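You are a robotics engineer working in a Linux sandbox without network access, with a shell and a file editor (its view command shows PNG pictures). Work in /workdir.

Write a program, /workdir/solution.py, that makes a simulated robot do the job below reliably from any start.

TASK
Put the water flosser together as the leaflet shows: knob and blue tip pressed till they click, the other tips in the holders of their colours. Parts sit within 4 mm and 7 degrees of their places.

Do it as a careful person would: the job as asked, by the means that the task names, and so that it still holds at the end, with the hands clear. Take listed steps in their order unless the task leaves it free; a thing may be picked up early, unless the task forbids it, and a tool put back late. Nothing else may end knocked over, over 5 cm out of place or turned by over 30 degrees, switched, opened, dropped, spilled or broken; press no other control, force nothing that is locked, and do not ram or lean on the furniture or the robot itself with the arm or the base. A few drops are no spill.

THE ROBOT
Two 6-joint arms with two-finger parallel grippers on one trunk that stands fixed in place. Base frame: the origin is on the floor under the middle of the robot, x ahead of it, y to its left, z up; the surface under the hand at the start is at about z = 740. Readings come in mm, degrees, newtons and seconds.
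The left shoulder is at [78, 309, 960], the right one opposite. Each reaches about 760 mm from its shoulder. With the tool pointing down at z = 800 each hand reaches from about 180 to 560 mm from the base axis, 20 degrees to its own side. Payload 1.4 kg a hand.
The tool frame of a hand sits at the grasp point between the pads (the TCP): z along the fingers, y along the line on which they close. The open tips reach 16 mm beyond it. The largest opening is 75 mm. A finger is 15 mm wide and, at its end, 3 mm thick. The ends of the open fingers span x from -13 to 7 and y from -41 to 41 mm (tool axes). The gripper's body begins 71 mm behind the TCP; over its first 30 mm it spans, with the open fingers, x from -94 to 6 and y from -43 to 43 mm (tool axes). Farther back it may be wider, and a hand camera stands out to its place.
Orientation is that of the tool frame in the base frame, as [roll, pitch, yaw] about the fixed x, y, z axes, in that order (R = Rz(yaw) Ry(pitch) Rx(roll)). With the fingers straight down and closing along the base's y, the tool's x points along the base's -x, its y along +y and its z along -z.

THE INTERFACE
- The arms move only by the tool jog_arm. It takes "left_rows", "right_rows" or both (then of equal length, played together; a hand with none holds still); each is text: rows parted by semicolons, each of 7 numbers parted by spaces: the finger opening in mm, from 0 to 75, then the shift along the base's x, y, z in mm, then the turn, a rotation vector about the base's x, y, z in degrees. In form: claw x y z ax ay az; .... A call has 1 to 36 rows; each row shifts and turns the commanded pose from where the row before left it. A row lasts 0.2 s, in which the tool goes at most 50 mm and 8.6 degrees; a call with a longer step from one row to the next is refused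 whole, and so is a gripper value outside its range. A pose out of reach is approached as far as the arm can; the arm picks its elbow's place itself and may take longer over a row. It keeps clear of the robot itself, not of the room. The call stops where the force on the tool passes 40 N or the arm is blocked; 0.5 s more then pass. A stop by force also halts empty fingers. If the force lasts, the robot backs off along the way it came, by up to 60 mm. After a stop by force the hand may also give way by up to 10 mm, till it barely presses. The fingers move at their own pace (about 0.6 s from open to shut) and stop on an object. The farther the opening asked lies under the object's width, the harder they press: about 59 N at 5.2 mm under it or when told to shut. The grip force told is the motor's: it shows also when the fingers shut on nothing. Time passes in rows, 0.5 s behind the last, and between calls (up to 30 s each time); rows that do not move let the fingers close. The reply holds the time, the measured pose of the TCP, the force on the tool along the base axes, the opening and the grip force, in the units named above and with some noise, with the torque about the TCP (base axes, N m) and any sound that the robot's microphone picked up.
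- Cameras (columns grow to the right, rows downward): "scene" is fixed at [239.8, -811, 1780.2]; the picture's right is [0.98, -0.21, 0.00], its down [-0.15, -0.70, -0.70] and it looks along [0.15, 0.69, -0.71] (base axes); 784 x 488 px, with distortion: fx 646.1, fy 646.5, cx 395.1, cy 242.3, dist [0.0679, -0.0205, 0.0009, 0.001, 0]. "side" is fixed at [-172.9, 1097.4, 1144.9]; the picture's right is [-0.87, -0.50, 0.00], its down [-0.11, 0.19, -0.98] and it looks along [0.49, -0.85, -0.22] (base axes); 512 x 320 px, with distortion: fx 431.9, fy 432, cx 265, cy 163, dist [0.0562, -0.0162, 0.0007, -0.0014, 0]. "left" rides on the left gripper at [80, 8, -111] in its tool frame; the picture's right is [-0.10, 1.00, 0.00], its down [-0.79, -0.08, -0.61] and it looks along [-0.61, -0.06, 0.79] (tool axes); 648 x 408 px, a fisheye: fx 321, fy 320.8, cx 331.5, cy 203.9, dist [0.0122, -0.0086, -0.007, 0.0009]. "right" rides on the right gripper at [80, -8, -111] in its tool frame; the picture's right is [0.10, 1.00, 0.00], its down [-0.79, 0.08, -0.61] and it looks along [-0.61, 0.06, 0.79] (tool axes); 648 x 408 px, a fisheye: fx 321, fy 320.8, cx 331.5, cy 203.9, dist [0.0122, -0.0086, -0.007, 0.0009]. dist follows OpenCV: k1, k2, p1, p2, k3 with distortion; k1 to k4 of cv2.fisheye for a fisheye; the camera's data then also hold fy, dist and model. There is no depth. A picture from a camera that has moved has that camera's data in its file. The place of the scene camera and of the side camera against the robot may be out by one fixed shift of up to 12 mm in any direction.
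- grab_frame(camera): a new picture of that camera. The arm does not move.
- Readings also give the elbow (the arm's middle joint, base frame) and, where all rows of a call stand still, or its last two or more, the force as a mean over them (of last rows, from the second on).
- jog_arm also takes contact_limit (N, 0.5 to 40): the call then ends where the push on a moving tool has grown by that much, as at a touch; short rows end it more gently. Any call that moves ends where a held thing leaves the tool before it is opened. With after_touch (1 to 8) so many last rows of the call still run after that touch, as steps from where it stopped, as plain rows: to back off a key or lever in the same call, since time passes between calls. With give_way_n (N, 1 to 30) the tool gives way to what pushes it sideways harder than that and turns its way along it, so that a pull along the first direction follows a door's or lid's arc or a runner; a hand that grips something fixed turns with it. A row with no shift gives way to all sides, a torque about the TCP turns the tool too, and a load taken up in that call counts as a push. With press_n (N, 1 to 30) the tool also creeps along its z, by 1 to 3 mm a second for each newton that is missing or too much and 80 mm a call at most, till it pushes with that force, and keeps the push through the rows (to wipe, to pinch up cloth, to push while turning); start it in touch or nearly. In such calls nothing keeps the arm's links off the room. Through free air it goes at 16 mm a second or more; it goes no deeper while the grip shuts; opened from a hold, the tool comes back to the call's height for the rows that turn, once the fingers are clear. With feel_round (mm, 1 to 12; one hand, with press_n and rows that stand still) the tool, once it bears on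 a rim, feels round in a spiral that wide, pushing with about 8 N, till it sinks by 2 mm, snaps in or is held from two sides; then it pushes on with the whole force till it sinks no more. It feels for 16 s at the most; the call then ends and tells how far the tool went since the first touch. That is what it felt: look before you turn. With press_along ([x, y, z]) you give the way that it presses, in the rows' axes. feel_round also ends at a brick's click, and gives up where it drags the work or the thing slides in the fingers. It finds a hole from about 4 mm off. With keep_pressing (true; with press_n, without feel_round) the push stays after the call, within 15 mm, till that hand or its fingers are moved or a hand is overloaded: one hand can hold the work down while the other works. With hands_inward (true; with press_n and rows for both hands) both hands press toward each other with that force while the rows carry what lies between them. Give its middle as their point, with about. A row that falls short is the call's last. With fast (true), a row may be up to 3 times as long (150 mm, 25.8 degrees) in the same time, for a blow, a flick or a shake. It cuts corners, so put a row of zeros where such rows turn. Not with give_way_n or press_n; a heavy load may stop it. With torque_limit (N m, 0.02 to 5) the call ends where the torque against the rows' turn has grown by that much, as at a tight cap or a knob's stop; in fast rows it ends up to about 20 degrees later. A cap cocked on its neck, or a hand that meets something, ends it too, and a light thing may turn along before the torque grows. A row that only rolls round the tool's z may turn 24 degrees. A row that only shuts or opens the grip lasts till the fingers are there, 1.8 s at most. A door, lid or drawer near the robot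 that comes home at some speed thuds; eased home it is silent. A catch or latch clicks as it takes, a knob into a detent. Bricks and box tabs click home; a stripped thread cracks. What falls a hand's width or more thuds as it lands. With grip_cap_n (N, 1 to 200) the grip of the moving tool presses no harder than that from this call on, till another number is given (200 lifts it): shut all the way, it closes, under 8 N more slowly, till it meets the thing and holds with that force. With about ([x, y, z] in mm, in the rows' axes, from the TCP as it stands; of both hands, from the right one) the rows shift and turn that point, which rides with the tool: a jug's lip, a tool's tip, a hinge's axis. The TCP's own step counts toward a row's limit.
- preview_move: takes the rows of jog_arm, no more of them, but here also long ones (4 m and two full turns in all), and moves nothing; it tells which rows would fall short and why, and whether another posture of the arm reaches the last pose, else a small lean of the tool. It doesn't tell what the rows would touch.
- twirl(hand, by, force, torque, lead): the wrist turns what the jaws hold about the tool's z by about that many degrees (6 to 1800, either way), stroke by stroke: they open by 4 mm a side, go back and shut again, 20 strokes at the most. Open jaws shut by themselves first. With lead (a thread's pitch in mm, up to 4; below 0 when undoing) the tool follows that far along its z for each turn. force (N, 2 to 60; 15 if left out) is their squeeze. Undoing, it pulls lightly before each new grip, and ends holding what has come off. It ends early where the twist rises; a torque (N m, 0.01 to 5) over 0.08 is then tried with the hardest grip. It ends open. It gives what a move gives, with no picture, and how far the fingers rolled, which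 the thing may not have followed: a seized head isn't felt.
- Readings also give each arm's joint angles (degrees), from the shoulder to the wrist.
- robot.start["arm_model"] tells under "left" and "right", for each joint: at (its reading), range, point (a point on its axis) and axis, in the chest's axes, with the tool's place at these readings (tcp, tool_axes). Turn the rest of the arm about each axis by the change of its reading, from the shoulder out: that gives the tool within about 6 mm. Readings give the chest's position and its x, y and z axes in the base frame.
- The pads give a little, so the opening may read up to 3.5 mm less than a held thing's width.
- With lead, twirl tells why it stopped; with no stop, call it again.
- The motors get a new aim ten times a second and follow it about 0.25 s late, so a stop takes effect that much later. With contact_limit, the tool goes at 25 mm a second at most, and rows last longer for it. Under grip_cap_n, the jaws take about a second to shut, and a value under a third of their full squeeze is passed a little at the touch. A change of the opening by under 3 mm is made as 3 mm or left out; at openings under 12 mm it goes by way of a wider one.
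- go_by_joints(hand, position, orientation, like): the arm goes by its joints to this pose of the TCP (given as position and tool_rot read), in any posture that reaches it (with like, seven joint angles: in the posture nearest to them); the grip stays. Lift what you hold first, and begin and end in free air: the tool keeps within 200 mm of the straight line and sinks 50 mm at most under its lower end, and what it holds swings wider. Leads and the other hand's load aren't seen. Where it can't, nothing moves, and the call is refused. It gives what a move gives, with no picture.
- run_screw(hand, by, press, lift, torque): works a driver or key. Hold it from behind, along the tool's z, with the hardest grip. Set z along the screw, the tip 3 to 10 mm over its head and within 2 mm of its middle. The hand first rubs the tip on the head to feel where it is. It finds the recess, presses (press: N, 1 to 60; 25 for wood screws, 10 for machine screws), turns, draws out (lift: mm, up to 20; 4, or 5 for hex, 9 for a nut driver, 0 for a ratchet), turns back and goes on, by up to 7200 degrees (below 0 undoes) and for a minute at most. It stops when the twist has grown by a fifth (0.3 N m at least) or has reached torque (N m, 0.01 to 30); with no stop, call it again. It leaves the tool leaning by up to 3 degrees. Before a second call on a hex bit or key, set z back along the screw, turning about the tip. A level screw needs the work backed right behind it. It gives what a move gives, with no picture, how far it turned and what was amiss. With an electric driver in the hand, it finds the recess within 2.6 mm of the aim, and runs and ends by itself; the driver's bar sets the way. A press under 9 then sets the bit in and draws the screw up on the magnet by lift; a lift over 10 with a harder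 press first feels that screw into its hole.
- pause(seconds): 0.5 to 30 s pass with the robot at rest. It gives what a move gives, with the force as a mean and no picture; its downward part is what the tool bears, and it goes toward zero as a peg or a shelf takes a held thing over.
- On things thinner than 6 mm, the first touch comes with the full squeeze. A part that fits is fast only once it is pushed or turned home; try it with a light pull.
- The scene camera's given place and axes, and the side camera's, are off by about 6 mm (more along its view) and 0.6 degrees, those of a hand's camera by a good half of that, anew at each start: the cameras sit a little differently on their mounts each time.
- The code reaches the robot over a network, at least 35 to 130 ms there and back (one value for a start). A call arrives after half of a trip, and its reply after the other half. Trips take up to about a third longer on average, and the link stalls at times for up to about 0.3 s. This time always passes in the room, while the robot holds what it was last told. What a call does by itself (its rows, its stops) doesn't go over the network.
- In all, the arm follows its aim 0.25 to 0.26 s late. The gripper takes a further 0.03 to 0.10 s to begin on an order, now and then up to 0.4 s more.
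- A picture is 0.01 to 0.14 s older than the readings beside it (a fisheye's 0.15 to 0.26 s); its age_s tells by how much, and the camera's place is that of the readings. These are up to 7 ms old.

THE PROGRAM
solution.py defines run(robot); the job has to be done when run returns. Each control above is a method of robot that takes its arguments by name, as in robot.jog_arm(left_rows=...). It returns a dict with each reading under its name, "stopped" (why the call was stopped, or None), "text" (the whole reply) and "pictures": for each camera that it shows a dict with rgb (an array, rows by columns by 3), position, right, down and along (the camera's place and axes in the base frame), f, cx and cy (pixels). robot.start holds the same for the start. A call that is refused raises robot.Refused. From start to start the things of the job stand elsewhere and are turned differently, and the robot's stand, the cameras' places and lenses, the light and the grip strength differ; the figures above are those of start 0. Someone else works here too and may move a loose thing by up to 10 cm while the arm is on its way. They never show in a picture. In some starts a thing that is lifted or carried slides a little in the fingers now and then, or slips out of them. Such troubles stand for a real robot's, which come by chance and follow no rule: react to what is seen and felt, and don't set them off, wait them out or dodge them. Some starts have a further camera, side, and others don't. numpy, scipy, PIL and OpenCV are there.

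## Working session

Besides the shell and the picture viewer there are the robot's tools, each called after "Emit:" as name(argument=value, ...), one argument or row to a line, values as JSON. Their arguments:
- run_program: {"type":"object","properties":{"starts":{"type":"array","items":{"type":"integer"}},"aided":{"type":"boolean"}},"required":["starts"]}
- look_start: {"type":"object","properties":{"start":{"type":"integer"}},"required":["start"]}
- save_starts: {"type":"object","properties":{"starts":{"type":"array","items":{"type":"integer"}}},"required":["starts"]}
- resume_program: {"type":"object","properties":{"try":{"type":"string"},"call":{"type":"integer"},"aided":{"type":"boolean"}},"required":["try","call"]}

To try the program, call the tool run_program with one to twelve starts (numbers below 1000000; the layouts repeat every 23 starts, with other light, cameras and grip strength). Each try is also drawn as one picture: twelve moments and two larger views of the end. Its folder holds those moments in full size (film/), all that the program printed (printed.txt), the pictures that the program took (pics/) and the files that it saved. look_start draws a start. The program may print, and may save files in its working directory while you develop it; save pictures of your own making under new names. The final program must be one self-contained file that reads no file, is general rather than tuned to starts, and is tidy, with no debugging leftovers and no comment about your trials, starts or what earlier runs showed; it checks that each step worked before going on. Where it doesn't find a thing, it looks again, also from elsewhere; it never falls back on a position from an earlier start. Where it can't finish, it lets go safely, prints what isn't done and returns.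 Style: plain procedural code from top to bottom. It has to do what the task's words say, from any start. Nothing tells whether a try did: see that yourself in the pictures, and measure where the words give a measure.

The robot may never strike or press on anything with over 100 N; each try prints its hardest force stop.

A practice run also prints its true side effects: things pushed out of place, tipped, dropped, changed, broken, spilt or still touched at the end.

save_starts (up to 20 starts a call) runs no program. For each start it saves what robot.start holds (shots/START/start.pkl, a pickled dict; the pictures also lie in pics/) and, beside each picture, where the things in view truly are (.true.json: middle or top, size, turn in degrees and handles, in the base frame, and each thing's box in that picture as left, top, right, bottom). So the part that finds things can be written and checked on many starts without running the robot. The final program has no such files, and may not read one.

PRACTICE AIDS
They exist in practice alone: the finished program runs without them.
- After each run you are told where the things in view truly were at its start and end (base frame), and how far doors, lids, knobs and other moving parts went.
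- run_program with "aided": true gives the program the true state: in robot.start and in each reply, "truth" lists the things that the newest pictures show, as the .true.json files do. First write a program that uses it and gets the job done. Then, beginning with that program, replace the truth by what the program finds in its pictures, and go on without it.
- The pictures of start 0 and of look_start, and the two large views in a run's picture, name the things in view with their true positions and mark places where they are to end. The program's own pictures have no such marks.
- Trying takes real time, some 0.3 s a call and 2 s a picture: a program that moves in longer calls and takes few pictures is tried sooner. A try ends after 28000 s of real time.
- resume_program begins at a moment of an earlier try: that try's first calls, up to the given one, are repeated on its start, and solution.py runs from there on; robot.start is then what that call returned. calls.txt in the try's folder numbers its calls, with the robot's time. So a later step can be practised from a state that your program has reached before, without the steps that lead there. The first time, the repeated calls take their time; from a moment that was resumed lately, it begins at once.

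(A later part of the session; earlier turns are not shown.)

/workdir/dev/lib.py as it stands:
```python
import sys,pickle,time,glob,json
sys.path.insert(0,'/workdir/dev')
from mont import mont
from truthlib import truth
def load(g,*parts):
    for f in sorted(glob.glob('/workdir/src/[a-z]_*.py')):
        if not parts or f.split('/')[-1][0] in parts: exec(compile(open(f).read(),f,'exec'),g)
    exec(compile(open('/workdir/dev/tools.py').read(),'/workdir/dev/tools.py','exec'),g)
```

```bash
cd /workdir; cat src/c_plan.py src/d_move.py
```

```text
# ---------------------------------------------------------------- room to move

SLAB = brick(None, 700, 835, 250, 880, x=40)
FAR = 60.0


def distance_to(solid, points):
    d = np.abs(points - solid['middle']) - solid['half']
    if solid['round']:
        across = length(points[..., :2] - solid['middle'][:2])
        wall = across - solid['half'][0]
        d = np.stack([np.maximum(wall, solid['bore'] - across) if solid['bore'] else wall, d[..., 2]], -1)
    return length(np.maximum(d, 0)) + np.minimum(d.max(-1), 0)


def gaps(balls, frames):
    """For each set of balls its least distance to the table, to the robot's slab and to each of these things."""
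    out = [(balls[..., 2] - balls[..., 3]).min(-1) - TABLE,
           (distance_to(SLAB, balls[..., :3]) - balls[..., 3]).min(-1)]
    for name, T in frames.items():
        local = apply(inv(T), balls[..., :3])
        low = np.min([solid['middle'] - solid['half'] for solid in SOLIDS[name]], 0)
        high = np.max([solid['middle'] + solid['half'] for solid in SOLIDS[name]], 0)
        near = np.maximum(low - local, local - high).max(-1) < FAR + balls[..., 3]
        gap = np.full(near.shape, FAR)
        gap[near] = np.min([distance_to(solid, local[near]) for solid in SOLIDS[name]], 0) - balls[near][:, 3]
        out.append(gap.min(-1))
    return np.minimum(np.stack(out, -1), FAR)


def part_balls(name):
    """Balls that cover a round part."""
    balls = []
    for solid in SOLIDS[name]:
        radius, half = solid['half'][0], solid['half'][2]
        size = max(min(radius, half, 12), 3)
        heights = solid['middle'][2] + np.linspace(-1, 1, int(2 * half / size) + 1) * max(half - size, 0)
        for a in np.arange(0, 6.28, .785) if radius > size + 1 else [0]:
            ring = max(radius - size, 0)
            x, y = solid['middle'][:2] + ring * np.array([np.cos(a), np.sin(a)])
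            balls.append(ball_grid([x], [y], heights, size))
    return np.vstack(balls)


def other_than(hand):
    return HANDS[1 - HANDS.index(hand)]


def strain(q):
    """Cost of a posture: infinite beyond the joints' limits, high near them."""
    spare = np.minimum(q - JOINT_LOW, JOINT_HIGH - q)
    cost = 3 * (ramp(spare, 22, 0) ** 2).sum(-1) + (q[..., 4] / 45) ** 2 + .4 * (q[..., 5] / 90) ** 2
    return np.where((spare > 0).all(-1), cost, np.inf)


def path_room(hand, path, width):
    """Least distance from everything at each posture, for the arm and what it holds."""
    frames, load = true_links(hand, path), held_by(hand)
    balls = body_balls(frames, width)
    if load:
        balls = np.concatenate([balls, placed(frames[-1] @ rest[load], part_balls(load))], -2)
    other = body_balls(true_links(other_than(hand)), opening[other_than(hand)])[2 * len(FINGER)::2]
    apart = length(balls[:, ::2, None, :3] - other[:, :3]) - balls[:, ::2, None, 3] - other[:, 3] - 30
    others = {name: T for name, T in known().items() if not rides(name, hand)}
    return np.minimum(gaps(balls, others).min(-1), apart.min((1, 2)))


def route(hand, goal, width):
    """Waypoints in joint space that keep well clear, or as clear as the two ends allow; None if there are none."""
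    detours = [np.zeros(6)] + [size * np.array(way) for size in (7, 15, 26, 40)
                               for way in ((0, -1, 0, .6, 0, 0), (0, -1.3, .8, .4, 0, 0))]
    first, last = (np.clip(q + detours, np.minimum(JOINT_LOW, q), np.maximum(JOINT_HIGH, q)) for q in (read[hand], goal))
    best, least = None, np.inf
    for i, j in sorted(itertools.product(range(len(detours)), repeat=2), key=sum):
        corners = [read[hand], first[i], last[j], goal]
        path = np.vstack([np.linspace(a, b, int(np.abs((b - a) * [1, 1, 1, .6, .5, .3]).max() / 2) + 2)
                          for a, b in zip(corners, corners[1:])])
        room = path_room(hand, path, width)
        gone = np.r_[0, np.cumsum(length(np.diff(true_links(hand, path)[-1][:, :3, 3], axis=0)))]
        wanted = np.minimum(30, np.minimum(room[0] + .25 * gone, room[-1] + .25 * (gone[-1] - gone)) - 2)
        lack = (wanted - room).max()
        if lack < least and room[-1] > 0 and room.min() > min(8, room[0] - 2, room[-1] - 2):
            best, least = corners[1:], lack
        if least <= 0:
            break
    return best


# ---------------------------------------------------------------- grips

# Where the fingers may take each part: the height of their lowest corner, the width there, the squeeze, a cost.
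HOLDS = {'knob': [(4, 26, 200, 0)], 'lid': [(14, 15, 200, 0)], 'tank': [(55, 58, 25, 0), (75, 58, 25, .5)],
         'wand': [(62, 30, 200, 0), (82, 30, 200, .5)], 'base': [(50, 40, 200, 0)],
         **{tip: [(18, 14, 200, 0), (42, 4.5, 200, 1.5)] for tip in TIPS}}
TILTS = (-15, 0, 10, 20, 30, 40, 50, 60, 70, 90)
SIDE_TILTS = (-90, -70, -55, -40, 40, 50, 60, 70, 80, 90)     # for a part that lies or is to lie
SPINS = np.arange(0, 360, 12)
BACK = 70.0
tried = []      # hands and tool poses that haven't yet put the present part in its place


def grip_frame(height, tilt):
    """The tool in a part's frame, leaning by tilt, with the part's axis well inside the pads."""
    inset = 13 * np.cos(tilt * RAD) - 5.5
    return shift(-inset, 0, height - 13 * min(0, np.sin(tilt * RAD))) @ turn('y', 180 - tilt) @ shift(-6, 0, -16)


def open_width(width):
    return min(75, width + 15)


def rate(hand, tools, width, frames, rise):
    """Cost of each tool pose for taking or leaving a part: there, backed off along the fingers, and risen."""
    cost = np.zeros(len(tools))
    for T in (T for user, T in tried if user == hand):
        cost += 2.5 * ramp(length(tools[:, :3, 3] - T[:3, 3]) + length(tools[:, :3, 2] - T[:3, 2]) / RAD, 40, 12)
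    moves = [(shift(), shift(), 1), (shift(), shift(z=-BACK / 3), .3), (shift(), shift(z=-BACK), .3),
             (shift(z=rise), shift(), .3)]
    postures = [joints_to(hand, before @ tools @ after) for before, after, _ in moves]
    for q, (_, _, weight) in zip(postures, moves):
        cost += weight * strain(q)
    for q, (_, _, weight) in zip(postures, moves):
        fit_for_it = np.isfinite(cost)
        if fit_for_it.any():
            gap = gaps(body_balls(true_links(hand, q[fit_for_it]), width), frames)
            cost[fit_for_it] += np.where(gap.min(-1) > 1, weight * 3 * (ramp(gap, 14, 1) ** 2).sum(-1), np.inf)
    return cost


def grips_of(name, tilts=TILTS):
    """Tool frames in the part's frame, by kind of grip and by spin about its axis, and a cost for each kind."""
    kinds = list(itertools.product(HOLDS[name], tilts))
    grips = np.array([turn('z', SPINS) @ grip_frame(hold[0], tilt) for hold, tilt in kinds])
    return grips, np.array([hold[3] + min(((tilt - 22) / 28) ** 2, 6) for hold, tilt in kinds])


def grip_costs(hand, name, tools, frames):
    return np.concatenate([rate(hand, group.reshape(-1, 4, 4), open_width(hold[1]), frames, 40) for hold, group
                           in zip(HOLDS[name], np.split(tools, len(HOLDS[name])))]).reshape(tools.shape[:2])


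def ways_to_leave(name, goal):
    """Turns and slight leans that the held part may have at the goal, and what each costs."""
    hand, tool = parent[name], inv(rest[name])
    leans = np.array([nudge(np.r_[0, 0, 0, angle * tool[:3, 1]]) for angle in (0, -5, 5)])
    attitudes = (turn('z', np.arange(0, 360, 6)) @ leans[:, None]).reshape(-1, 4, 4)
    others = {other: T for other, T in known().items() if not rides(other, name)}
    costs = rate(hand, goal @ attitudes @ tool, open_width(grasp[hand] + 1), others, 40)
    return attitudes, costs + np.repeat([0, 4, 4], 60)


def softness(hand, tools):
    """Cost of the arm's give under a downward push at each tool pose."""
    joints = links(FOOT[hand], joints_for(FOOT[hand], tools))
    give = sum(length((tools - joints[i])[..., :2, 3]) ** 2 / STIFFNESS[i] / 1000 for i in (1, 2, 3))
    return 1.2 * np.fmax(0, give - 4.3)


def plan_transfer(name, start, goal, frames):
    """The cheapest hand and grip with which the part can be taken at the start and left at the goal."""
    tilts = SIDE_TILTS if fallen(start) or fallen(goal) else TILTS
    grips, liking = grips_of(name, tilts)
    others = {other: T for other, T in frames.items() if not rides(other, name)}
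    best = dict(cost=np.inf)
    for hand in HANDS:
        taking = grip_costs(hand, name, start @ grips, {**frames, name: start})
        if np.isfinite(taking).any():
            leaving = grip_costs(hand, name, goal @ grips, others) + (name in CLICKING) * softness(hand, goal @ grips)
            costs = taking.min(1) + leaving.min(1) + liking
            kind = costs.argmin()
            if costs[kind] < best['cost']:
                best = dict(cost=costs[kind], hand=hand, grip=grips[kind, taking[kind].argmin()],
                            hold=HOLDS[name][kind // len(tilts)])
    return best


# ---------------------------------------------------------------- where the base should stand

FLOOR_PLAN = np.mgrid[300:701:20, -300:401:20, -180:180:10].astype(float)     # x, y and yaw of the base
BASE_RIM = np.vstack([ball_grid(np.linspace(-84, 84, 9), [-52, 52], [14], 12),
                      ball_grid([-84, 84], np.linspace(-31, 31, 4), [14], 12)])
front = []      # the least x at which a thing was found standing, up to which the table is sure to reach


def standing_at(spots):
    return shift(spots[..., 0], spots[..., 1], TABLE) @ turn('z', spots[..., 2])


def frames_with(base):
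    """The frames of all things, were the base moved there with what it carries."""
    return {name: base @ inv(pose('base')) @ T if rides(name, 'base') else T for name, T in known().items()}


def elbow_room(spots):
    """How far the base would be from the other things at each spot."""
    others = {name: T for name, T in known().items() if not rides(name, 'base')}
    return gaps(placed(standing_at(spots), BASE_RIM), others)[..., 1:].min(-1)


def outlook(base, names):
    """Cost of putting these parts on one after another, were the base standing there."""
    frames, total = frames_with(base), 0
    for name in names:
        goal = frames[PLACES[name][0]] @ PLACES[name][1]
        cost = min(plan_transfer(name, frames[name], goal, frames)['cost'], 20)
        total += cost + 2 * max(0, cost - 5.5)
        frames[name] = goal
    return total


def spot_of(T):
    return np.array([T[0, 3], T[1, 3], yaw_of(T)])


def apart(spots, spot):
    """How far the base's ends go from one spot to the other."""
    return np.hypot(length(spots[..., :2] - spot[:2]), 2 * wrap(spots[..., 2] - spot[2]))


def base_ways(count):
    """Clear ways over the table to a few spots at which the base is near and turns its holders to the robot."""
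    spots, here = np.moveaxis(FLOOR_PLAN, 0, -1), spot_of(pose('base'))
    x, y, yaw = FLOOR_PLAN
    room = np.array([elbow_room(row) for row in spots])
    toll = np.where((room > 14) & (x > min(front[0] + 30, here[0] - 10)), 1 + 4 * ramp(room, 40, 14), np.inf)
    toll[[0, -1]] = toll[:, [0, -1]] = np.inf
    cost = np.where(apart(spots, here) < 30, toll + apart(spots, here) / 20, np.inf)
    steps = list(itertools.product((-1, 1), range(3)))
    for _ in range(80):
        cost = np.minimum(cost, toll + np.min([np.roll(cost, way, axis) for way, axis in steps], 0))
    merit = ((x - 460) / 50) ** 2 + ((y - 60) / 70) ** 2 + (wrap(yaw + 85) / 35) ** 2 + 2 * ramp(room, 60, 20) + cost / 25
    ways = []
    while len(ways) < count and np.isfinite(merit.min()):
        cells = [np.unravel_index(merit.argmin(), merit.shape)]
        merit[apart(spots, spots[cells[0]]) < 70] = np.inf
        while apart(spots[cells[-1]], here) >= 30:
            around = [tuple((cells[-1] + way * np.eye(3, dtype=int)[axis]) % cost.shape) for way, axis in steps]
            cells.append(min(around, key=lambda cell: cost[cell]))
        ways.append(np.array([spots[cell] for cell in cells[::-1]]))
    return ways


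def plan_stroke(way):
    """A hand and a grip on the cup with which the base can be drawn straight to a spot far along the way."""
    here, (grips, liking) = spot_of(pose('base')), grips_of('base')
    grips = shift(*CUP) @ grips
    for spot in way[::-2]:
        move = np.r_[spot[:2] - here[:2], wrap(spot[2] - here[2])]
        spots = here + np.linspace(0, 1, 17)[:, None] * move
        room = elbow_room(spots)
        if apart(spot, here) > 25 and abs(move[2]) < 125 and room.min() > min(18, room[0] - 2, room[-1] - 2):
            path = standing_at(spots)
            costs = np.array([np.max([grip_costs(hand, 'base', T @ grips, frames_with(T)) for T in path[::4]], 0)
                              for hand in HANDS]) + liking[:, None]
            hand, kind, angle = np.unravel_index(costs.argmin(), costs.shape)
            if costs.min() < 9:
                return dict(cost=costs.min(), hand=HANDS[hand], grip=grips[kind, angle], hold=HOLDS['base'][0], path=path)
    return None


def plan_drag(names):
    """The next stroke towards a spot at which these parts go on much more easily; None if there is no need or no way."""
    now = outlook(pose('base'), names)
    if now > 3.7 * len(names) + 2:
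        ways = base_ways(4)
        costs = [outlook(standing_at(way[-1]), names) for way in ways]
        for i in np.argsort(costs):
            stroke = plan_stroke(ways[i]) if costs[i] < now - 4 else None
            if stroke:
                return stroke
    return None


# ---------------------------------------------------------------- a place on the table

def plan_relay(name):
    """A transfer of the part, held or not, to a free spot on the table from which it can go on to its place."""
    spots = np.mgrid[front[0]:front[0] + 241:30, -300:301:30, 0:1].reshape(3, -1).T
    others = {other: T for other, T in known().items() if not rides(other, name)}
    room = gaps(placed(standing_at(spots), ball_grid([0], [0], [20], 60)), others)[:, 1:].min(-1)
    merit = length(spots - [440, pose(name)[1, 3] / 3, 0]) + 8 * (FAR - room)
    stances = [] if name in TIPS else [shift()]
    if name in TIPS or name != 'lid' and fallen(pose(name)):
        stances += list(turn('z', np.arange(0, 360, 45)) @ SEARCHES[name][0][1][0] @ shift(*-middle_of(name)))
    best = dict(cost=np.inf, total=np.inf)
    for _ in range(8 if len(stances) == 1 else 3):
        spot = spots[merit.argmin()]
        merit[length(spots - spot) < 70] = np.inf
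        for T in standing_at(spot) @ np.array(stances):
            if parent[name] in HANDS:
                plan = dict(cost=ways_to_leave(name, T)[1].min())
            else:
                plan = plan_transfer(name, pose(name), T, known())
            if plan['cost'] < best['total']:
                total = plan['cost'] + min(40, plan_transfer(name, T, place_of(name), known())['cost'])
                best = dict(plan, total=total, goal=T) if total < best['total'] else best
    return best


# ---------------------------------------------------------------- moving

WEIGHTS = {'tank': 1.2, 'wand': 1.5, 'lid': .3}     # N
PARKED = np.array([15, 0, 95, 75, 0, 0])
FINE = [1, 3, 4]    # the joints that make small corrections: shoulder, wrist pitch and wrist side
aim = {}        # hand -> joint angles as commanded
claw = {}       # hand -> opening as commanded
droop = {}      # hand -> command less reading, in the middle of each joint's friction
rub = {}        # hand -> degrees by which each joint trails its command when it bears no weight
kick = {}       # hand -> how far beyond its friction a pulse must go to start each fine joint, downward and upward
astray = set()  # hands whose command is in doubt after a stop
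clicked = set()     # parts that were heard to click into their places


def start_arms():
    for hand in HANDS:
        aim[hand], claw[hand], droop[hand] = read[hand], 75, np.zeros(6)
        rub[hand] = np.array([.45, .4, .45, .95, .75, .7])
        kick[hand] = np.array([[1.2, .5, .5]] * 2)


def note(reply):
    for hand in HANDS:
        note_joints(hand, joints_for(FOOT[hand], tool_as_read(reply, hand)))
        opening[hand] = reply[hand + '_grip_width']
    heard = reply['text'].partition('heard:')[2]
    if 'click' in heard or 'snap' in heard:
        clicked.update(name for name in map(held_by, HANDS) if name in CLICKING)
    return reply


def rates(hand, point, q=None):
    """How a point that rides with the tool moves for one degree of each joint."""
    return (adjoint(shift(*-point)) @ joint_twists(true_links(hand, q)))[:3]


def lead(hand, point, force, q=None):
    """By how much the joints must be led for the point to press with the force."""
    return force @ rates(hand, point, q) / 1000 / RAD ** 2 / STIFFNESS


def at_ease(hand, q):
    """The command that holds the arm and its load at this posture, in the middle of the joints' friction."""
    weight = np.array([0, 0, WEIGHTS.get(held_by(hand), 0)])
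    return q + droop[hand] + lead(hand, true_links(hand, q)[-1][:3, 3], weight, q)


def friction(hand, q):
    return rub[hand] + 1.75 * np.abs(weight_moments(q))


def spaced(corners, pace):
    """Postures along the corners, the tool going at most pace mm from one to the next."""
    out = []
    for a, b in zip(corners, corners[1:]):
        tools = links(np.eye(4), np.linspace(a, b, 9))[-1]
        steps = np.array([twist_of(T) for T in inv(tools[:-1]) @ tools[1:]])
        size = 8 * max(length(steps[:, :3]).max(), 5.5 * length(steps[:, 3:]).max())
        out += list(np.linspace(a, b, int(size / pace) + 2)[1:])
    return out


def check_hold(hand):
    name = held_by(hand)
    if name and opening[hand] < .6 * grasp[hand]:
        settle(name, None, flat(pose(name)), [30, 30, .3, .2, .2, 6])
        missing.add(name)
        raise RuntimeError(f'the {name} slipped out of the {hand} hand')


def send(robot, hand, commands, **options):
    """Commands these joint angles in turn and lets the arm come to rest. Tells whether it ran to the end."""
    commands = spaced([aim[hand], *commands, commands[-1]], 44)
    for first in range(0, len(commands), 36):
        batch = [aim[hand], *commands[first:first + 36]]
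        tools = links(FOOT[hand], np.array(batch))[-1]
        turns = Rotation.from_matrix((tools[1:] @ inv(tools[:-1]))[:, :3, :3]).as_rotvec(degrees=True)
        rows = np.c_[np.full(len(turns), claw[hand]), np.diff(tools[:, :3, 3], axis=0), turns]
        text = '; '.join(' '.join(f'{value:.3f}' for value in row) for row in rows)
        stopped = note(robot.jog_arm(**{hand + '_rows': text}, **options))['stopped']
        aim[hand] = read[hand] if stopped else batch[-1]
        if stopped:
            astray.add(hand)
        check_hold(hand)
        if stopped:
            return False
    return True


def leading(hand, corners, pace):
    """Commands that take the joints along the corners, each led by its friction, and the way each last went."""
    at, way, commands = read[hand], np.zeros(6), []
    postures = [at, *spaced([at, *corners], pace)]
    for q in postures[1:-2] + spaced(postures[-3:], min(pace, 12)):
        moving = np.abs(q - at) > .1
        way = np.where(moving, np.sign(q - at), way)
        if not commands:
            commands.append(at_ease(hand, at) + way * friction(hand, at))
        at = np.where(moving, q, at)
        commands.append(at_ease(hand, at) + way * friction(hand, at))
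    return commands, way


def drive(robot, hand, corners, pace):
    """Takes the joints along the corners through free air, and learns their friction from where they stop."""
    before = np.vstack([read[hand], *corners])
    commands, way = leading(hand, corners, pace)
    if not send(robot, hand, commands):
        raise RuntimeError(f'the {hand} arm was stopped on its way')
    q = read[hand]
    slid = (way * (q - before)).max(0) > .4
    surprise = slid * np.clip(aim[hand] - at_ease(hand, q) - way * friction(hand, q), -1.2, 1.2)
    droop[hand] = np.clip(droop[hand] + .3 * surprise, -1.2, 1.2)
    rub[hand] = np.clip(rub[hand] + .2 * way * surprise, 0, 2)


def line_to(hand, tool):
    """Postures that take the tool straight to this pose."""
    here = pose(hand)
    twist = twist_of(inv(here) @ tool)
    count = int(max(length(twist[:3]), 4 * length(twist[3:])) / 20) + 1
    corners = joints_to(hand, np.array([here @ nudge(twist * (i + 1) / count) for i in range(count)]))
    if not ((corners > JOINT_LOW - 4) & (corners < JOINT_HIGH + 4)).all():
        raise RuntimeError(f'the {hand} hand was sent out of reach')
    return list(corners)


def steer(robot, hand, tool, pace=12):
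    drive(robot, hand, line_to(hand, tool), pace)


def home_in(robot, hand, point, goal, across, along):
    """Brings a point that rides with the tool to the goal, to within so much across and along the shoulder's way.

    Joints that are led slowly stick and then jump, so the last millimetres are made by short pulses."""
    local, steered = apply(inv(pose(hand)), point), 0
    for _ in range(12):
        point = apply(pose(hand), local)
        J = rates(hand, point)[:, FINE]
        need, sizes = np.linalg.solve(J, goal - point), length(J.T)
        sideways = length(np.cross(J.T, J[:, 0])) / sizes[0]
        off = np.abs(need) * np.r_[sizes[0], sideways[1:]] > [along, .7 * across, .7 * across]
        if not off.any():
            break
        if np.abs(need).max() > 1.3 and steered < 3:
            steered += 1
            steer(robot, hand, shift(*(goal - point)) @ pose(hand), 8)
            continue
        need, way, before = np.clip(need, -1.3, 1.3) * off, (need > 0).astype(int), read[hand]
        pulse = np.sign(need) * (friction(hand, before)[FINE] + kick[hand][way, [0, 1, 2]]) + 1.2 * need
        middle, axes = at_ease(hand, before), np.eye(6)[FINE]
        send(robot, hand, [middle, middle + pulse @ axes, middle + .7 * need @ axes])
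        short = np.sign(need) * (need - (read[hand] - before)[FINE])
        kick[hand][way, [0, 1, 2]] += np.clip(np.where(short > .6 * np.abs(need), short + .1, short), -.5, .35) * off
        kick[hand] = np.clip(kick[hand], -.3, 2.2)


def set_claw(robot, hand, width, squeeze=200):
    claw[hand] = width
    send(robot, hand, [at_ease(hand, read[hand])] * 5, grip_cap_n=squeeze)


def ease(robot, hand):
    """Takes the push out of the arm."""
    send(robot, hand, spaced([aim[hand], at_ease(hand, read[hand])], 15))


def take_bearings(robot, hand):
    """Gives the arm a command that is known again, after a stop."""
    tool = links(FOOT[hand], read[hand])[-1]
    angles = Rotation.from_matrix(tool[:3, :3]).as_euler('xyz', degrees=True)
    aim[hand] = read[hand]
    note(robot.go_by_joints(hand=hand, position=tool[:3, 3].tolist(), orientation=angles.tolist()))
    astray.discard(hand)


def park(robot, hand):
    """Draws the arm back to its own side, clear of everything."""
    goals = PARKED * [SIDE[hand], 1, 1, 1, 1, 1] + np.outer(range(4), [6 * SIDE[hand], -10, 0, 5, 0, 0])
    goal = goals[np.argmax(np.minimum(path_room(hand, goals, opening[hand]), 50))]
    corners = route(hand, goal, opening[hand]) if np.abs(goal - read[hand]).max() > 5 else None
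    if corners is not None:
        drive(robot, hand, corners, 36)


def travel(robot, hand, tools, width=None, room=0):
    """Parks the other arm and goes by a clear way to the first pose with so much room. Tells whether there was one."""
    park(robot, other_than(hand))
    span = max(opening[hand], width or 0)
    for goal in joints_to(hand, np.array(tools)):
        if np.isfinite(goal).all() and path_room(hand, goal[None], span)[0] > room:
            corners = route(hand, goal, span)
            if corners is not None:
                claw[hand] = claw[hand] if width is None else width
                drive(robot, hand, corners, 30)
                return True
    return False
```

```bash
cd /workdir; cat src/e_task.py; cat dev/tail.py; cat dev/sab.sh
```

```text
# ---------------------------------------------------------------- looking

VANTAGES = ((380, 230, 970, -25, 0), (400, 150, 1000, -50, 25), (400, 380, 980, 10, 20), (330, 200, 1000, -65, 0),
            (480, 200, 1020, -20, 20), (280, 300, 960, 0, -15))


def look(robot, camera, afar=False):
    """Takes a picture and updates everything that it shows."""
    view = make_view(robot.grab_frame(camera=camera)['pictures'][camera], camera)
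    if afar:
        check_fingers(view)
    view['seen'] = register(view) if afar else track_all(view)
    return view


def lacking(names):
    return [name for name in names if name not in rest or name in missing]


def in_place(name):
    if lacking([name]) or parent[name] != PLACES[name][0]:
        return False
    T = inv(place_of(name)) @ pose(name)
    return name in clicked if name in CLICKING else length(T[:2, 3]) < 4 and T[2, 3] < 3.5 and lean_of(T) < 8


def find(views, name, anywhere=False):
    if search(views, name, anywhere):
        if name in TIPS and 'block' in rest and lean_of(pose(name)) < 20:
            reframe(name, turn('z', yaw_of(pose('block')) - yaw_of(pose(name))))
        if entered(name):
            hand_over(name, PLACES[name][0])
        else:
            clicked.discard(name)


def look_about(robot, hand, afar=False):
    """Looks with the hand's camera and the scene's, and finds what stands on the table elsewhere than it did."""
    views = [look(robot, hand, afar), look(robot, 'scene')]
    for name in THINGS:
        if parent.get(name) is None and (lacking([name]) or views[0]['seen'][name] < 0):
            find(views, name)
    if 'tank' in rest and parent['tank'] is None and fallen(pose('tank')):
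        check_tank_ends(views)
    return views


def vantages(robot):
    """Takes the free hands in turn to places from which they see the table, and gives the views from each."""
    for (x, y, z, bearing, tilt), hand in itertools.product(VANTAGES, HANDS):
        tool = shift(x, SIDE[hand] * y, z) @ turn('z', SIDE[hand] * bearing) @ turn('y', 180 - tilt)
        if not held_by(hand) and travel(robot, hand, shift(z=[0, 40, 80]) @ tool, 75, 30):
            yield look_about(robot, hand, True)


def look_round(robot):
    """Looks at the table once with each hand, ready to see that a part in its place sits too high."""
    for name in ORDER:
        if in_place(name) and name not in CLICKING:
            loosen(name, [0, 0, 1.5, 1, 1, 0])
    list(itertools.islice(vantages(robot), 2))


def survey(robot, names):
    """Looks over the table till these things are found, standing or fallen."""
    for views in vantages(robot):
        for name in lacking(names):
            if parent.get(name) not in HANDS:
                find(views, name, True)
        if not lacking(names):
            return
    unseen = lacking(names)
    missing.difference_update(unseen)
    raise RuntimeError('not seen anywhere: ' + ', '.join(unseen))


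# ---------------------------------------------------------------- taking and leaving

def raised(hand, tool, most):
    """The pose raised by as much of this height as the arm reaches."""
    tools = shift(z=np.linspace(most, 0, 8)) @ tool
    return tools[np.argmax(strain(joints_to(hand, tools)) < strain(joints_to(hand, tool)) + 3)]


def check_still(name, before):
    if name in missing or length(twist_of(inv(before) @ pose(name))) > 25:
        raise RuntimeError(f'the {name} was not where it had been')


def approach(robot, name, plan):
    """Brings the open fingers round the part, by sight."""
    hand, before = plan['hand'], pose(name)

    def backed(distance):
        return pose(name) @ plan['grip'] @ shift(z=-distance)

    tried.append((hand, backed(0)))
    if not travel(robot, hand, [raised(hand, backed(BACK), up) for up in (70, 0)], open_width(plan['hold'][1])):
        raise RuntimeError(f'there was no clear way to the {name}')
    seen = look_about(robot, hand)[0]['seen'][name] > 0
    for distance in (BACK, BACK / 2.2, 0):
        if not seen and not distance:
            missing.add(name)
        check_still(name, before)
        steer(robot, hand, backed(distance))
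        seen |= look(robot, hand)['seen'][name] > 0
    for _ in range(3):
        off = np.abs((inv(backed(0)) @ pose(hand))[:3, 3])
        if off[1] < (2 if name == 'base' else .8) and off.max() < (3 if name == 'base' else 2):
            break
        home_in(robot, hand, pose(hand)[:3, 3], backed(0)[:3, 3], .8, 1.5)
        look(robot, hand)


def grip(robot, name, plan):
    """Closes the fingers on the part."""
    hand, (_, width, squeeze, _) = plan['hand'], plan['hold']
    set_claw(robot, hand, 0, squeeze)
    grasp[hand] = opening[hand]
    if abs(opening[hand] - width + 1) > min(3.5, width / 2):
        loosen(name, *upset(name))
        raise RuntimeError(f'the fingers missed the {name}')
    hand_over(name, hand)
    loosen(name, [.3, 1, .3, 2, .7, 2], pose(hand))
    look(robot, hand)


def lift(robot, name):
    hand = parent[name]
    steer(robot, hand, raised(hand, pose(hand), 40))
    look(robot, hand)


def withdraw(robot, hand):
    """Opens the fingers and backs off along them."""
    if claw[hand] == 0:
        set_claw(robot, hand, open_width(opening[hand] + 1))
    tools = pose(hand) @ shift(z=np.linspace(-BACK, 0, 6))
    steer(robot, hand, tools[np.argmax(np.isfinite(strain(joints_to(hand, tools))))])


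def let_go(robot, name, carrier, local, doubt):
    """Leaves the held thing at this frame of its carrier, and looks how it rests."""
    hand = parent[name]
    ease(robot, hand)
    settle(name, carrier, local, doubt)
    withdraw(robot, hand)
    return look_about(robot, hand)


def carry(robot, name, goal):
    """Takes the held part over the goal, in the attitude that suits the arm best. Gives that attitude."""
    hand = parent[name]
    attitudes, costs = ways_to_leave(name, goal)
    for i in np.argsort(costs)[:min(4, np.isfinite(costs).sum())]:
        tool = goal @ attitudes[i] @ inv(rest[name])
        if travel(robot, hand, [raised(hand, shift(z=PLACES[name][2] + 25) @ tool, up) for up in (40, 0)]):
            tried.append((hand, tool))
            look_about(robot, hand)
            return attitudes[i]
    raise RuntimeError(f'there was no clear way for the {name}')


def set_down(robot, name):
    """Leaves the held part at a free spot on the table."""
    hand, plan = parent[name], plan_relay(name)
    if not np.isfinite(plan['cost']):
        raise RuntimeError(f'there was no free spot for the {name}')
    goal = plan['goal'] @ carry(robot, name, plan['goal'])
    for height in (15, 4):
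        steer(robot, hand, shift(z=height) @ goal @ inv(rest[name]), 8)
        look(robot, hand)
    send(robot, hand, leading(hand, line_to(hand, shift(z=-6) @ goal @ inv(rest[name])), 3)[0])
    let_go(robot, name, None, plan['goal'], [5, 5, .3, .5, .5, 10])


def drag_base(robot, plan):
    hand = plan['hand']
    approach(robot, 'base', plan)
    grip(robot, 'base', plan)
    tools = plan['path'] @ inv(pose('base')) @ pose(hand)
    postures = joints_to(hand, shift(z=pose(hand)[2, 3] - tools[:, 2, 3]) @ tools)
    if np.isfinite(postures).all():
        send(robot, hand, leading(hand, list(postures[1:]), 10)[0])
    let_go(robot, 'base', None, flat(pose('base')), [4, 4, .3, .2, .2, 4])


# ---------------------------------------------------------------- putting parts on

SEATED = [.7, .7, .3, .4, .4, .1]      # the doubt about a part that is home
TRIALS = ((0, 0), (0, 0), (-1.8, 0), (1.8, 0), (0, 1.6), (0, -1.6), (-3.6, 0), (3.6, 0))


def dipped(hand, point, q, depth):
    """The posture at which the shoulder alone has let the point down by so much; it moves most steadily alone."""
    return q + np.eye(6)[1] * depth / -rates(hand, point, q)[2, 1]


def line_up(robot, name, attitude, aside):
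    """Brings the held part to where the shoulder alone would dip it into the mouth of its place. Gives that mouth."""
    hand, rim = parent[name], PLACES[name][2]

    def mouth():
        return shift(*(turn('z', read[hand][0]) @ shift(*aside))[:3, 3]) @ place_of(name) @ shift(z=rim) @ attitude

    for height in (24, 7) if height_of(name) > rim + 25 else (7,):
        q = dipped(hand, mouth()[:3, 3], joints_to(hand, mouth() @ inv(rest[name])), -height)
        if not np.isfinite(q).all():
            raise RuntimeError(f'the place of the {name} was out of reach')
        steer(robot, hand, true_links(hand, q)[-1])
        look(robot, hand if height > 7 else 'scene')
    for last in (False, False, False, True):
        look(robot, hand)
        point = pose(name)[:3, 3]
        way = rates(hand, point)[:, 1] / -rates(hand, point)[2, 1]
        gap = (point - mouth()[:3, 3])[2]
        if last or entered(name) or length(point + gap * way - mouth()[:3, 3]) < .6 and 2 < gap < 10:
            return mouth()[:3, 3]
        home_in(robot, hand, point, mouth()[:3, 3] - 6 * way, .45, 3)


def insert(robot, name, mouth):
    """Lets the part down through the mouth with a light push. Gives the tool's pose at which it would be home."""
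    hand, point, rim = parent[name], pose(name)[:3, 3], PLACES[name][2]
    seat = dipped(hand, point, read[hand], point[2] - mouth[2] + rim)
    if length((true_links(hand, seat)[-1] @ rest[name])[:2, 3] - mouth[:2]) > 2.5:
        entry = dipped(hand, point, read[hand], point[2] - mouth[2] + 4)
        seat = joints_to(hand, shift(z=4 - rim) @ true_links(hand, entry)[-1])
        send(robot, hand, leading(hand, [entry], 3)[0])
    commands = leading(hand, [seat], 3)[0]
    send(robot, hand, commands + spaced([commands[-1], commands[-1] + lead(hand, point, np.array([0, 0, -3]))], 8))
    return true_links(hand, seat)[-1]


def press(robot, name, seat, most):
    """Pushes down harder and harder, and against any drift, till the part has clicked or is home.

    An arm that is held far off its command for long counts as blocked, so the hard pushes are short ones."""
    hand = parent[name]
    for force in range(6, most + 1, 3):
        if name in clicked or name not in CLICKING and height_of(name) < 1.5 or hand in astray:
            break
        point, q = pose(name)[:3, 3], joints_to(hand, shift(z=max(0, pose(hand)[2, 3] - seat[2, 3])) @ seat)
        drift = (rates(hand, point) @ (read[hand] - q))[:2]
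        command = at_ease(hand, q) + lead(hand, point, np.r_[np.clip(-.35 * drift, -2.5, 2.5), -force])
        if length((true_links(hand, command)[-1] - pose(hand))[:3, 3]) < 100:
            send(robot, hand, spaced([aim[hand], command], 12))
        else:
            send(robot, hand, spaced([aim[hand], command, command, aim[hand]], 35))


def jostle(name):
    """Allows that a push on the part has slid the base, or tilted its carrier in its seat."""
    loosen('base', [1.5, 1.5, 0, 0, 0, 1])
    if PLACES[name][0] != 'base':
        loosen(PLACES[name][0], [.3, .3, 0, 2.5, 2.5, 0])


def upright_in_place(name):
    """The part's frame in its carrier, were it home as it is turned now."""
    return PLACES[name][1] @ turn('z', yaw_of(inv(place_of(name)) @ pose(name)))


def press_home(robot, name, seat, most):
    """Presses the part that has entered its place all the way in, lets go and sees how it sits."""
    carrier = PLACES[name][0]
    press(robot, name, seat, 33 if name in CLICKING else most)
    height, doubt = (0, .3) if name in clicked else (max(0, height_of(name)), 2.5)
    local = upright_in_place(name)
    jostle(name)
    if parent[carrier] == 'base':
        settle(carrier, 'base', upright_in_place(carrier), SEATED)
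    views = let_go(robot, name, carrier, local @ shift(z=height), [.7, .7, doubt, 1.5, 1.5, .1])
    if name == 'lid':
        check_lid(views)
    if in_place(name):
        settle(name, carrier, local, SEATED)
        tried.clear()
        if name not in clicked and max(view['seen'][name] for view in views) <= 0:
            missing.add(name)


def put(robot, name):
    """Puts the held part into its place."""
    hand, carrier = parent[name], PLACES[name][0]
    before = pose(carrier)
    attitude = carry(robot, name, place_of(name))
    for aside in TRIALS:
        check_still(carrier, before)
        mouth = line_up(robot, name, attitude, aside)
        if lean_of(inv(place_of(name) @ attitude) @ pose(name)) > 8:
            mouth = line_up(robot, name, attitude, aside)
        seat = insert(robot, name, mouth)
        look(robot, hand)
        if not entered(name):
            press(robot, name, seat, 6)
            jostle(name)
            look(robot, hand)
        if name in clicked or entered(name):
            press_home(robot, name, seat, 12)
            return
        ease(robot, hand)
        steer(robot, hand, shift(z=12) @ pose(hand))
        loosen(name, *upset(name))
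    raise RuntimeError(f'the {name} would not go in')


# ---------------------------------------------------------------- the job

counts = collections.Counter()      # how often each thing has been tried


def once_more(key, most):
    """Counts a try and tells whether it is one of so many in a row; after those, one is left out."""
    counts[key] += 1
    return counts[key] % (most + 1) > 0


def undone():
    """The parts that aren't in their places: one that is held first, then in the leaflet's order."""
    return sorted((name for name in ORDER if not in_place(name)), key=lambda name: parent.get(name) not in HANDS)


def take(robot, name):
    """Takes the part up and brings it to its place, or to where it can be taken better; or presses it home."""
    plan = plan_transfer(name, pose(name), place_of(name), known())
    relay = plan_relay(name) if plan['cost'] > 15 and not entered(name) else dict(total=np.inf)
    plan = relay if relay['total'] < min(plan['cost'], 35) else plan
    if not np.isfinite(plan['cost']):
        tried.clear()
        missing.add(name)
        raise RuntimeError(f'no grip suited the {name}')
    hand = plan['hand']
    approach(robot, name, plan)
    if in_place(name):
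        withdraw(robot, hand)
        return
    grip(robot, name, plan)
    if entered(name) and once_more(('press', name), 1):
        press_home(robot, name, shift(z=-max(height_of(name), 2)) @ pose(hand), 21)
    else:
        lift(robot, name)
        (set_down if plan is relay else put)(robot, name)


def step(robot, name):
    """Does the next thing that brings the part nearer to its place."""
    carrier, held = PLACES[name][0], parent.get(name) in HANDS
    needed = ['base', carrier] + [name] * (not held)
    if lacking(needed):
        survey(robot, needed)
    elif held and (name in clicked or entered(name)):
        press_home(robot, name, pose(parent[name]), 12)
    elif held:
        ready = carrier == 'base' or in_place(carrier)
        (put if ready and once_more(('put', name), 2) else set_down)(robot, name)
    else:
        free = not rides('wand', 'base') and counts['strokes'] < 8
        stroke = plan_drag([part for part in undone() if part in rest]) if free else None
        if stroke:
            counts.update({'strokes': 1, name: -1})
            drag_base(robot, stroke)
        else:
            take(robot, name)


def recover(robot):
    """Gets the hands out of the way after a mishap."""
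    for hand in HANDS:
        name = held_by(hand)
        if name == 'base':
            let_go(robot, name, None, flat(pose(name)), [4, 4, .3, .2, .2, 4])
        elif path_room(hand, read[hand][None], opening[hand])[0] < 25:
            if not name:
                withdraw(robot, hand)
            elif name not in clicked and not entered(name):
                ease(robot, hand)
                lift(robot, name)


def put_away(robot, hand):
    """Ends with the hand empty and clear of the work."""
    name = held_by(hand)
    if name and (name in clicked or entered(name)):
        press_home(robot, name, pose(hand), 12)
    elif name:
        set_down(robot, name)
    park(robot, hand)


def attempt(robot, action, *arguments):
    """Runs the action and, if it goes wrong, says so and recovers."""
    try:
        for hand in list(astray):
            take_bearings(robot, hand)
        action(robot, *arguments)
    except (RuntimeError, ValueError, robot.Refused) as mishap:
        print('Mishap:', mishap)
        if action is not recover:
            attempt(robot, recover)


def run(robot):
    start_filter(robot.start)
    start_arms()
    for hand in HANDS:
        check_fingers(make_view(robot.start['pictures'][hand], hand))
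    overview = make_view(robot.start['pictures']['scene'], 'scene')
    for name in THINGS:
        find([overview], name)
    attempt(robot, look_round)
    if lacking(THINGS):
        attempt(robot, survey, THINGS)
    front.append(min((T[0, 3] for T in known().values()), default=400))
    for _ in range(3):
        while undone() and counts[undone()[0]] < 16:
            counts[undone()[0]] += 1
            attempt(robot, step, undone()[0])
        attempt(robot, look_round)
        if not undone():
            break
    for hand in HANDS * 2:
        attempt(robot, put_away, hand)
    print('Not done: ' + ', '.join(undone()) if undone() else 'The flosser is put together.')


# ======== development instrumentation (not part of the final program)
import pickle, time, traceback
np.set_printoptions(precision=1, suppress=True, linewidth=220)
DEV = dict(n=0, log=[], truth={}, last=None, fresh=set(), pic=0)
import builtins; LOGF = open('log.txt', 'w'); real_print = builtins.print
def say(*a): real_print('[%d]' % DEV['n'], *a, flush=True, file=LOGF)
def print(*a):
    real_print(*a, flush=True, file=LOGF)
    if not str(a[0]).startswith('Mishap'): real_print(*a)
class Recorder:
    def __init__(s, robot):
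        s.robot, s.Refused, s.start = robot, robot.Refused, robot.start
        DEV['log'].append(('start', {}, robot.start)); s.keep(robot.start)
    def keep(s, r):
        if r.get('truth'):
            P = true_poses(r['truth']); DEV['truth'].update(P); DEV['fresh'] = set(P); DEV['raw'] = {KEY.get(t['name']): t for t in r['truth']}
        if 'left_position' in r: DEV['last'] = r
    def __getattr__(s, name):
        def call(**k):
            r = getattr(s.robot, name)(**k); DEV['n'] += 1
            DEV['log'].append((name, k, r)); s.keep(r)
            extra = [l for l in r['text'].split('\n') if not l.startswith(('left_', 'right_', 'time_s', 'chest', 'stops so', 'stopped')) and 'joints allow' not in l] if name != 'grab_frame' else []
            if r.get('stopped') or extra: say('  !!', name, r.get('stopped'), extra)
            return r
        return call
def spy(name, before=None, after=None):
    f = globals()[name]
    def g(*a, **k):
        x = before(*a, **k) if before else None
        r = f(*a, **k)
        if after: after(r, x, *a, **k)
        return r
    globals()[name] = g
def sd(node, other):
    H = adjoint(inv(shift(*pose(node)[:3, 3]))) @ (sensitivity(node) - sensitivity(other))
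    return np.sqrt(np.diag(H @ cov @ H.T))
def after_look(view, x, robot, camera, *a):
    name = DEV.get('part'); s = 'look %s ' % camera + ' '.join('%s:%.1f' % (n[:3], v) for n, v in view['seen'].items() if v)
    if name and name in rest:
        c = PLACES[name][0] if name in PLACES else 'base'
        if parent[name] in HANDS or parent[name] == c:
            ref = place_of(name) if name in PLACES else pose('base'); R = inv(ref) @ pose(name)
            s += ' | at %s lean %.1f sd %s' % (pose(name)[:3, 3] - ref[:3, 3], lean_of(R), sd(name, c)[:3])
            if name in DEV['fresh'] and c in DEV['fresh'] and name in PLACES:
                t = DEV['raw'][name]; s += ' TRUE %s tilt %s' % (DEV['truth'][name][:3, 3] - (DEV['truth'][c] @ PLACES[name][1])[:3, 3], t['tilt'])
        if camera in HANDS and parent[name] in (None, camera):
            T = inv(pose(camera)) @ pose(name); s += ' | in tool %s axis %s' % (T[:3, 3], T[:3, 2] * 57.3)
    say(s)
    DEV.setdefault('states', []).append((DEV['n'], camera, copy.deepcopy((FILTER, read, opening, table_tone, aim, claw, droop, rub, kick, grasp, astray, clicked, counts, tried, front))))
    cv2.imwrite('o%03d.jpg' % DEV['n'], overlay(view)[..., ::-1])
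def after_drive(r, x, robot, hand, corners, pace, *a, **k):
    F = np.array(DEV['last'][hand + '_force'])
    with np.printoptions(precision=2):
        say('   drive', hand[0], 'n%d' % len(corners), 'go', (true_links(hand, corners[-1])[-1] - x)[:3, 3].round(1), 'res', (pose(hand) - true_links(hand, corners[-1])[-1])[:3, 3].round(1), 'dq', read[hand] - corners[-1], 'F', F)
spy('look', after=after_look)
spy('drive', lambda robot, hand, *a, **k: pose(hand), after_drive)
def after_press(r, x, robot, name, *a):
    hand = parent[name]; say('   press calls', DEV['n'] - x, 'at', pose(name)[:3, 3] - place_of(name)[:3, 3], 'F', DEV['last'][hand + '_force'], DEV['last'][hand + '_wrist_torque'])
spy('press', lambda *a: DEV['n'], after_press)
spy('insert', lambda robot, name, m: say('   insert, gap %.1f' % (pose(name)[2, 3] - m[2])))
spy('home_in', lambda robot, hand, p, *a: (DEV['n'], apply(inv(pose(hand)), p)), lambda r, x, robot, hand, p, g, *a: say('   home', g - p, 'calls', DEV['n'] - x[0], 'res', apply(pose(hand), x[1]) - g, 'kick', kick[hand].ravel(), 'rub', rub[hand], 'dr', droop[hand]))
spy('set_claw', after=lambda r, x, robot, hand, *a: say('   claw', a, opening[hand], DEV['last'][hand + '_grip_force']))
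spy('approach', lambda robot, name, plan: (DEV.update(part=name), say('== TAKE', name, describe(plan), (spot_of(pose('base')), spot_of(plan['path'][-1])) if 'path' in plan else '')))
spy('drag_base', after=lambda *a: say('dragged', spot_of(pose('base')), errs(DEV['truth'])))
spy('step', after=lambda r, x, robot, name: say('== STEP', name, in_place(name)))
spy('set_down', lambda robot, name: say('== SET DOWN', name))
spy('look_round', after=lambda *a: say('== ROUND', undone(), ' '.join('%s%s' % (n[:3], (inv(place_of(n)) @ pose(n))[:3, 3]) for n in ORDER if n in rest and parent[n])))
spy('take_bearings', lambda robot, h: read[h], lambda r, x, robot, h: say('bearings', read[h] - x))
spy('put', lambda robot, name, *a: say('== PUT', name, *[x for x in a if isinstance(x, str)]))
spy('search', lambda views, name, *a: pose(name) if name in rest else None, lambda r, x, views, name, *a: say('search', name, r, (pose(name)[:3, 3], round(lean_of(pose(name)))) if name in rest else None, 'MOVED %.0f' % length((x - pose(name))[:3, 3]) if x is not None and length((x - pose(name))[:3, 3]) > 8 else ''))
spy('survey', after=lambda *a: say('survey', errs(DEV['truth'])))
spy('check_fingers', lambda v: rest[v['node']], lambda r, x, v: say('fingers', v['hand'], twist_of(inv(x) @ rest[v['node']])))
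spy('doubt_arm', lambda h: say('doubt arm', h) if DEV['n'] else 0)
spy('measure_moved', lambda v, name, f: pose(name), lambda r, x, v, name, f: say('   SLIP' if parent[name] in HANDS else '   nudged', name, v['hand'], (pose(name) @ nudge(r['twist']) - x)[:3, 3], 'agree', f['agree'], r['agree']) if r is not f else 0)
EVENTS = []
real_run = run
def run(robot):
    t = time.time()
    try: real_run(Recorder(robot))
    except Exception: traceback.print_exc(); print(traceback.format_exc())
    say('END real %.0f s' % (time.time() - t))
    pickle.dump((DEV['log'], DEV.get('states'), EVENTS), open('log.pkl', 'wb'))
#!/bin/bash
# sab.sh "ORDER" "parts to drop" [tilt] : dev build that drops parts on purpose
cd /workdir; dev/build.sh > /dev/null
cat >> solution.py <<P
ORDER = tuple("$1".split()); SAB = "$2".split(); SABTILT = ${3:-30}
def sabotage(robot, name, goal):
    if name in SAB:
        SAB.remove(name); hand = parent[name]; rng = np.random.default_rng(int(abs(robot.start['left_position'][0] * 10)) + len(SAB))
        for _ in range(60):
            a = rng.uniform(0, 6.28); P = shift(*pose(hand)[:3, 3]); d = (goal - pose(name))[:3, 3] * [1, 1, 0] * rng.uniform(0, .7)
            T = shift(*d) @ shift(z=rng.uniform(10, 70)) @ P @ nudge(np.r_[0, 0, 0, SABTILT * np.cos(a), SABTILT * np.sin(a), 0]) @ inv(P) @ pose(hand)
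            if np.isfinite(strain(joints_to(hand, T))) and travel(robot, hand, [T], None, 12): break
        say('== DROP', name, pose(name)[:3, 3], lean_of(pose(name)))
        set_claw(robot, hand, open_width(opening[hand] + 8)); set_claw(robot, hand, 0)
spy('carry', sabotage)
def truly(r, x, views, name, *a):
    t = DEV.get('raw', {}).get(name)
    if t and name in rest: say('   TRUE', name, t['centre'], 'tilt', t['tilt'], 'est', apply(pose(name), np.array([0, 0, {'tank': 52.5, 'wand': 59.5, 'lid': 12, 'knob': 7.7}.get(name, 45.)])), 'axis', pose(name)[:3, 2] * 57.3) if DEV['n'] > 9 else 0
spy('find', after=truly)
P
```

```bash
cd /workdir; ls runs | tail -8; ls dev; cat dev/brief.sh dev/show.sh; W=1500 dev/brief.sh 26:0 | sed 's/survey base[^;]*;//g' | cut -c1-1500; cat dev/det2.py
```

```text
025_start139
025_start140
025_start141
026_start0
026_start1
026_start20
026_start5
027_start130
Cs.pkl
Cs2.pkl
brief.sh
build.sh
cal1.py
cal2.py
cal3.py
det.py
det2.py
e1.py
e2.py
e3.py
e4.py
e_firm.py
exp.sh
fr2.py
fr3.py
geo.py
hv.py
kin0.py
leaf.pkl
lib.py
map.py
mk_held.py
mk_views.py
mont.py
ov.py
sab.sh
show.sh
t_block.py
t_col.py
t_cost.py
t_costs.py
t_det.py
t_drag.py
t_fr.py
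t_held.py
t_held2.py
t_k.py
t_leaf.py
t_plan.py
t_shape.py
t_start.py
t_trk.py
tail.py
tools.py
top.py
truthlib.py
vis0.py
x1.py
x10.py
x2.py
x3.py
x4.py
x5.py
x6.py
x7.py
x8.py
x9.py
#!/bin/bash
# brief.sh RUN... : one short block a run
for d in $(for r in "$@"; do ls -d /workdir/runs/$(printf %03d ${r%%:*})_start$([[ $r == *:* ]] && echo ${r##*:} || echo "*"); done); do echo "--- $(basename $d)"
grep -E "== |!!|Mishap|Not done|insert|dragged|survey|MOVED|Error|END|press|bearings|SLIP|doubt|   TRUE|line [0-9]+, in" $d/log.txt | grep -vE "^\[0\] search" | sed -E 's/ +/ /g; s/\[ /[/g; s/ \]/]/g; s/== PUT [a-z]+//; s/^\[[0-9]+\] insert, gap.*/ins/; s/^\[[0-9]+\] press calls ([0-9]+).*/pr\1/; s/^\[[0-9]+\] !! jog_arm None \[.heard: ([a-z ]+).\]/<\1>/; s/^\[[0-9]+\] == STEP [a-z]+ True/OK;/; s/^\[[0-9]+\] == STEP [a-z]+ False/no;/; s/== TAKE //; s/^\[[0-9]+\] *$//; s/array//g; s/; the commanded pose is now the measured one//; s/== ROUND (\[[^]]*\]).*/ROUND\1/; s/ pr0//; s/(base [^(]*)\(.*/\1/' | tr '\n' ' ' | sed -E 's/ +/ /g; s/ pr0//g' | cut -c1-${W:-1500}; echo; done
#!/bin/bash
# show.sh RUN:START from to : the log between two call numbers
r=${1%%:*}; d=$(ls -d /workdir/runs/$(printf %03d $r)_start$([[ $1 == *:* ]] && echo ${1##*:} || echo "*") | head -1)
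awk -v a=$2 -v b=$3 '{ if (match($0,/^\[[0-9]+\]/)) n=substr($0,2,RLENGTH-2)+0; if (n>=a && n<=b) print }' $d/log.txt | grep -vE "${X:- drive }" | sed -E 's/ +/ /g; s/\[ /[/g; s/ \]/]/g; s/ kick.*//; s/ sd \[[^]]*\]//' | { [ -n "$SEEN" ] && cat || sed -E 's/ [a-z]{3}:-?[0-9.]+//g'; } | cut -c1-${W:-200}
--- 026_start0
[8] ROUND['tank', 'wand', 'green'] [8] tank L55/20: 1.2 [23] == DROP tank [381.9 162.5 830.2] 29.463857863179268 Mishap: the tank slipped out of the left hand [28] search tank True (([492.8, 110.7, 769.2]), 91) MOVED 126 [28] TRUE tank [439.0, 137.0, 769.0] tilt 90 est [445.4 133.2 767.8] axis [-51.8 24.5 -1.5] [28]  [28] base L50/10: 1.8 [46] TRUE lid [470.0, -248.0, 752.0] tilt 0 est [471.6 -249.9 751.4] axis [0.4 -0.6 57.3] [46] dragged [339.8 360.8 -29.] base:3/-0 block:2/-0 leaflet:4/-0 tank:63!! wand:3 lid:2 knob:2 blue:2 green:2 yellow:2 pink:2 no; [46] tank R75/90: 9.4 [50] search blue True (([585. , 474.7, 747.8]), 91) MOVED 149 [50] TRUE blue [512.0, 344.0, 792.0] tilt 0 est [568.9 432.7 746.6] axis [-20.5 -53.5 -1.5] [50] TRUE green [489.0, 306.0, 792.0] tilt 0 est [491.8 303.1 791.1] axis [-0.5 -0.5 57.3] [50] search yellow True (([622.4, 529.9, 746.3]), 88) MOVED 171 [50] TRUE yellow [535.0, 383.0, 792.0] tilt 0 est [601. 490.4 747.6] axis [-27.2 -50.4 1.7] [71] search blue True (([514.5, 343.3, 746.3]), 0) MOVED 149 [71] TRUE blue [512.0, 344.0, 792.0] tilt 0 est [514.4 343.1 791.3] axis [-0.1 -0.3 57.3] [71] search yellow True (([537.7, 383. , 746.3]), 1) MOVED 170 [71] TRUE yellow [535.0, 383.0, 792.0] tilt 0 est [538.3 382.7 791.3] axis [0.9 -0.4 57.3] ins [85] !! jog_arm stopped in row 5 (right hand): the arm was blocked [] pr2 OK; [91] bearings [0.1 0. 0.

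# det2.py RUN:START,name,call .. : enlarged fit details over several runs
from lib import *
load(globals(),'a','b')
ims=[];lab=[]
for a in sys.argv[1:]:
    run,name,n=a.split(','); n=int(n); r,_,st=run.partition(':'); d=glob.glob('/workdir/runs/%03d_start%s'%(int(r),st or '*'))[0]
    log,states,ev=pickle.load(open(d+'/log.pkl','rb')); off=max(s[0] for s in states)-max(i for i,l in enumerate(log) if l[0]=='grab_frame')
    _,cam,s=[x for x in states if x[0]==n][0]
    restore(s[0]); read.update(s[1]); opening.update(s[2]); table_tone.update(s[3])
    v=make_view(log[n-off][2]['pictures'][cam],cam)
    ims.append(detail(v,name,460,25)); lab.append(a)
    T=pose(name);H=relative(name,v['node']); m=match(v,name,T,H@cov@H.T+PICTURE_NOISE); print(a,{k:float(np.round(m[k],2)) for k in ('agree','due','total','support','share','surprise')})
mont(ims,'/workdir/pics/m.png',cols=4,labels=lab)
```

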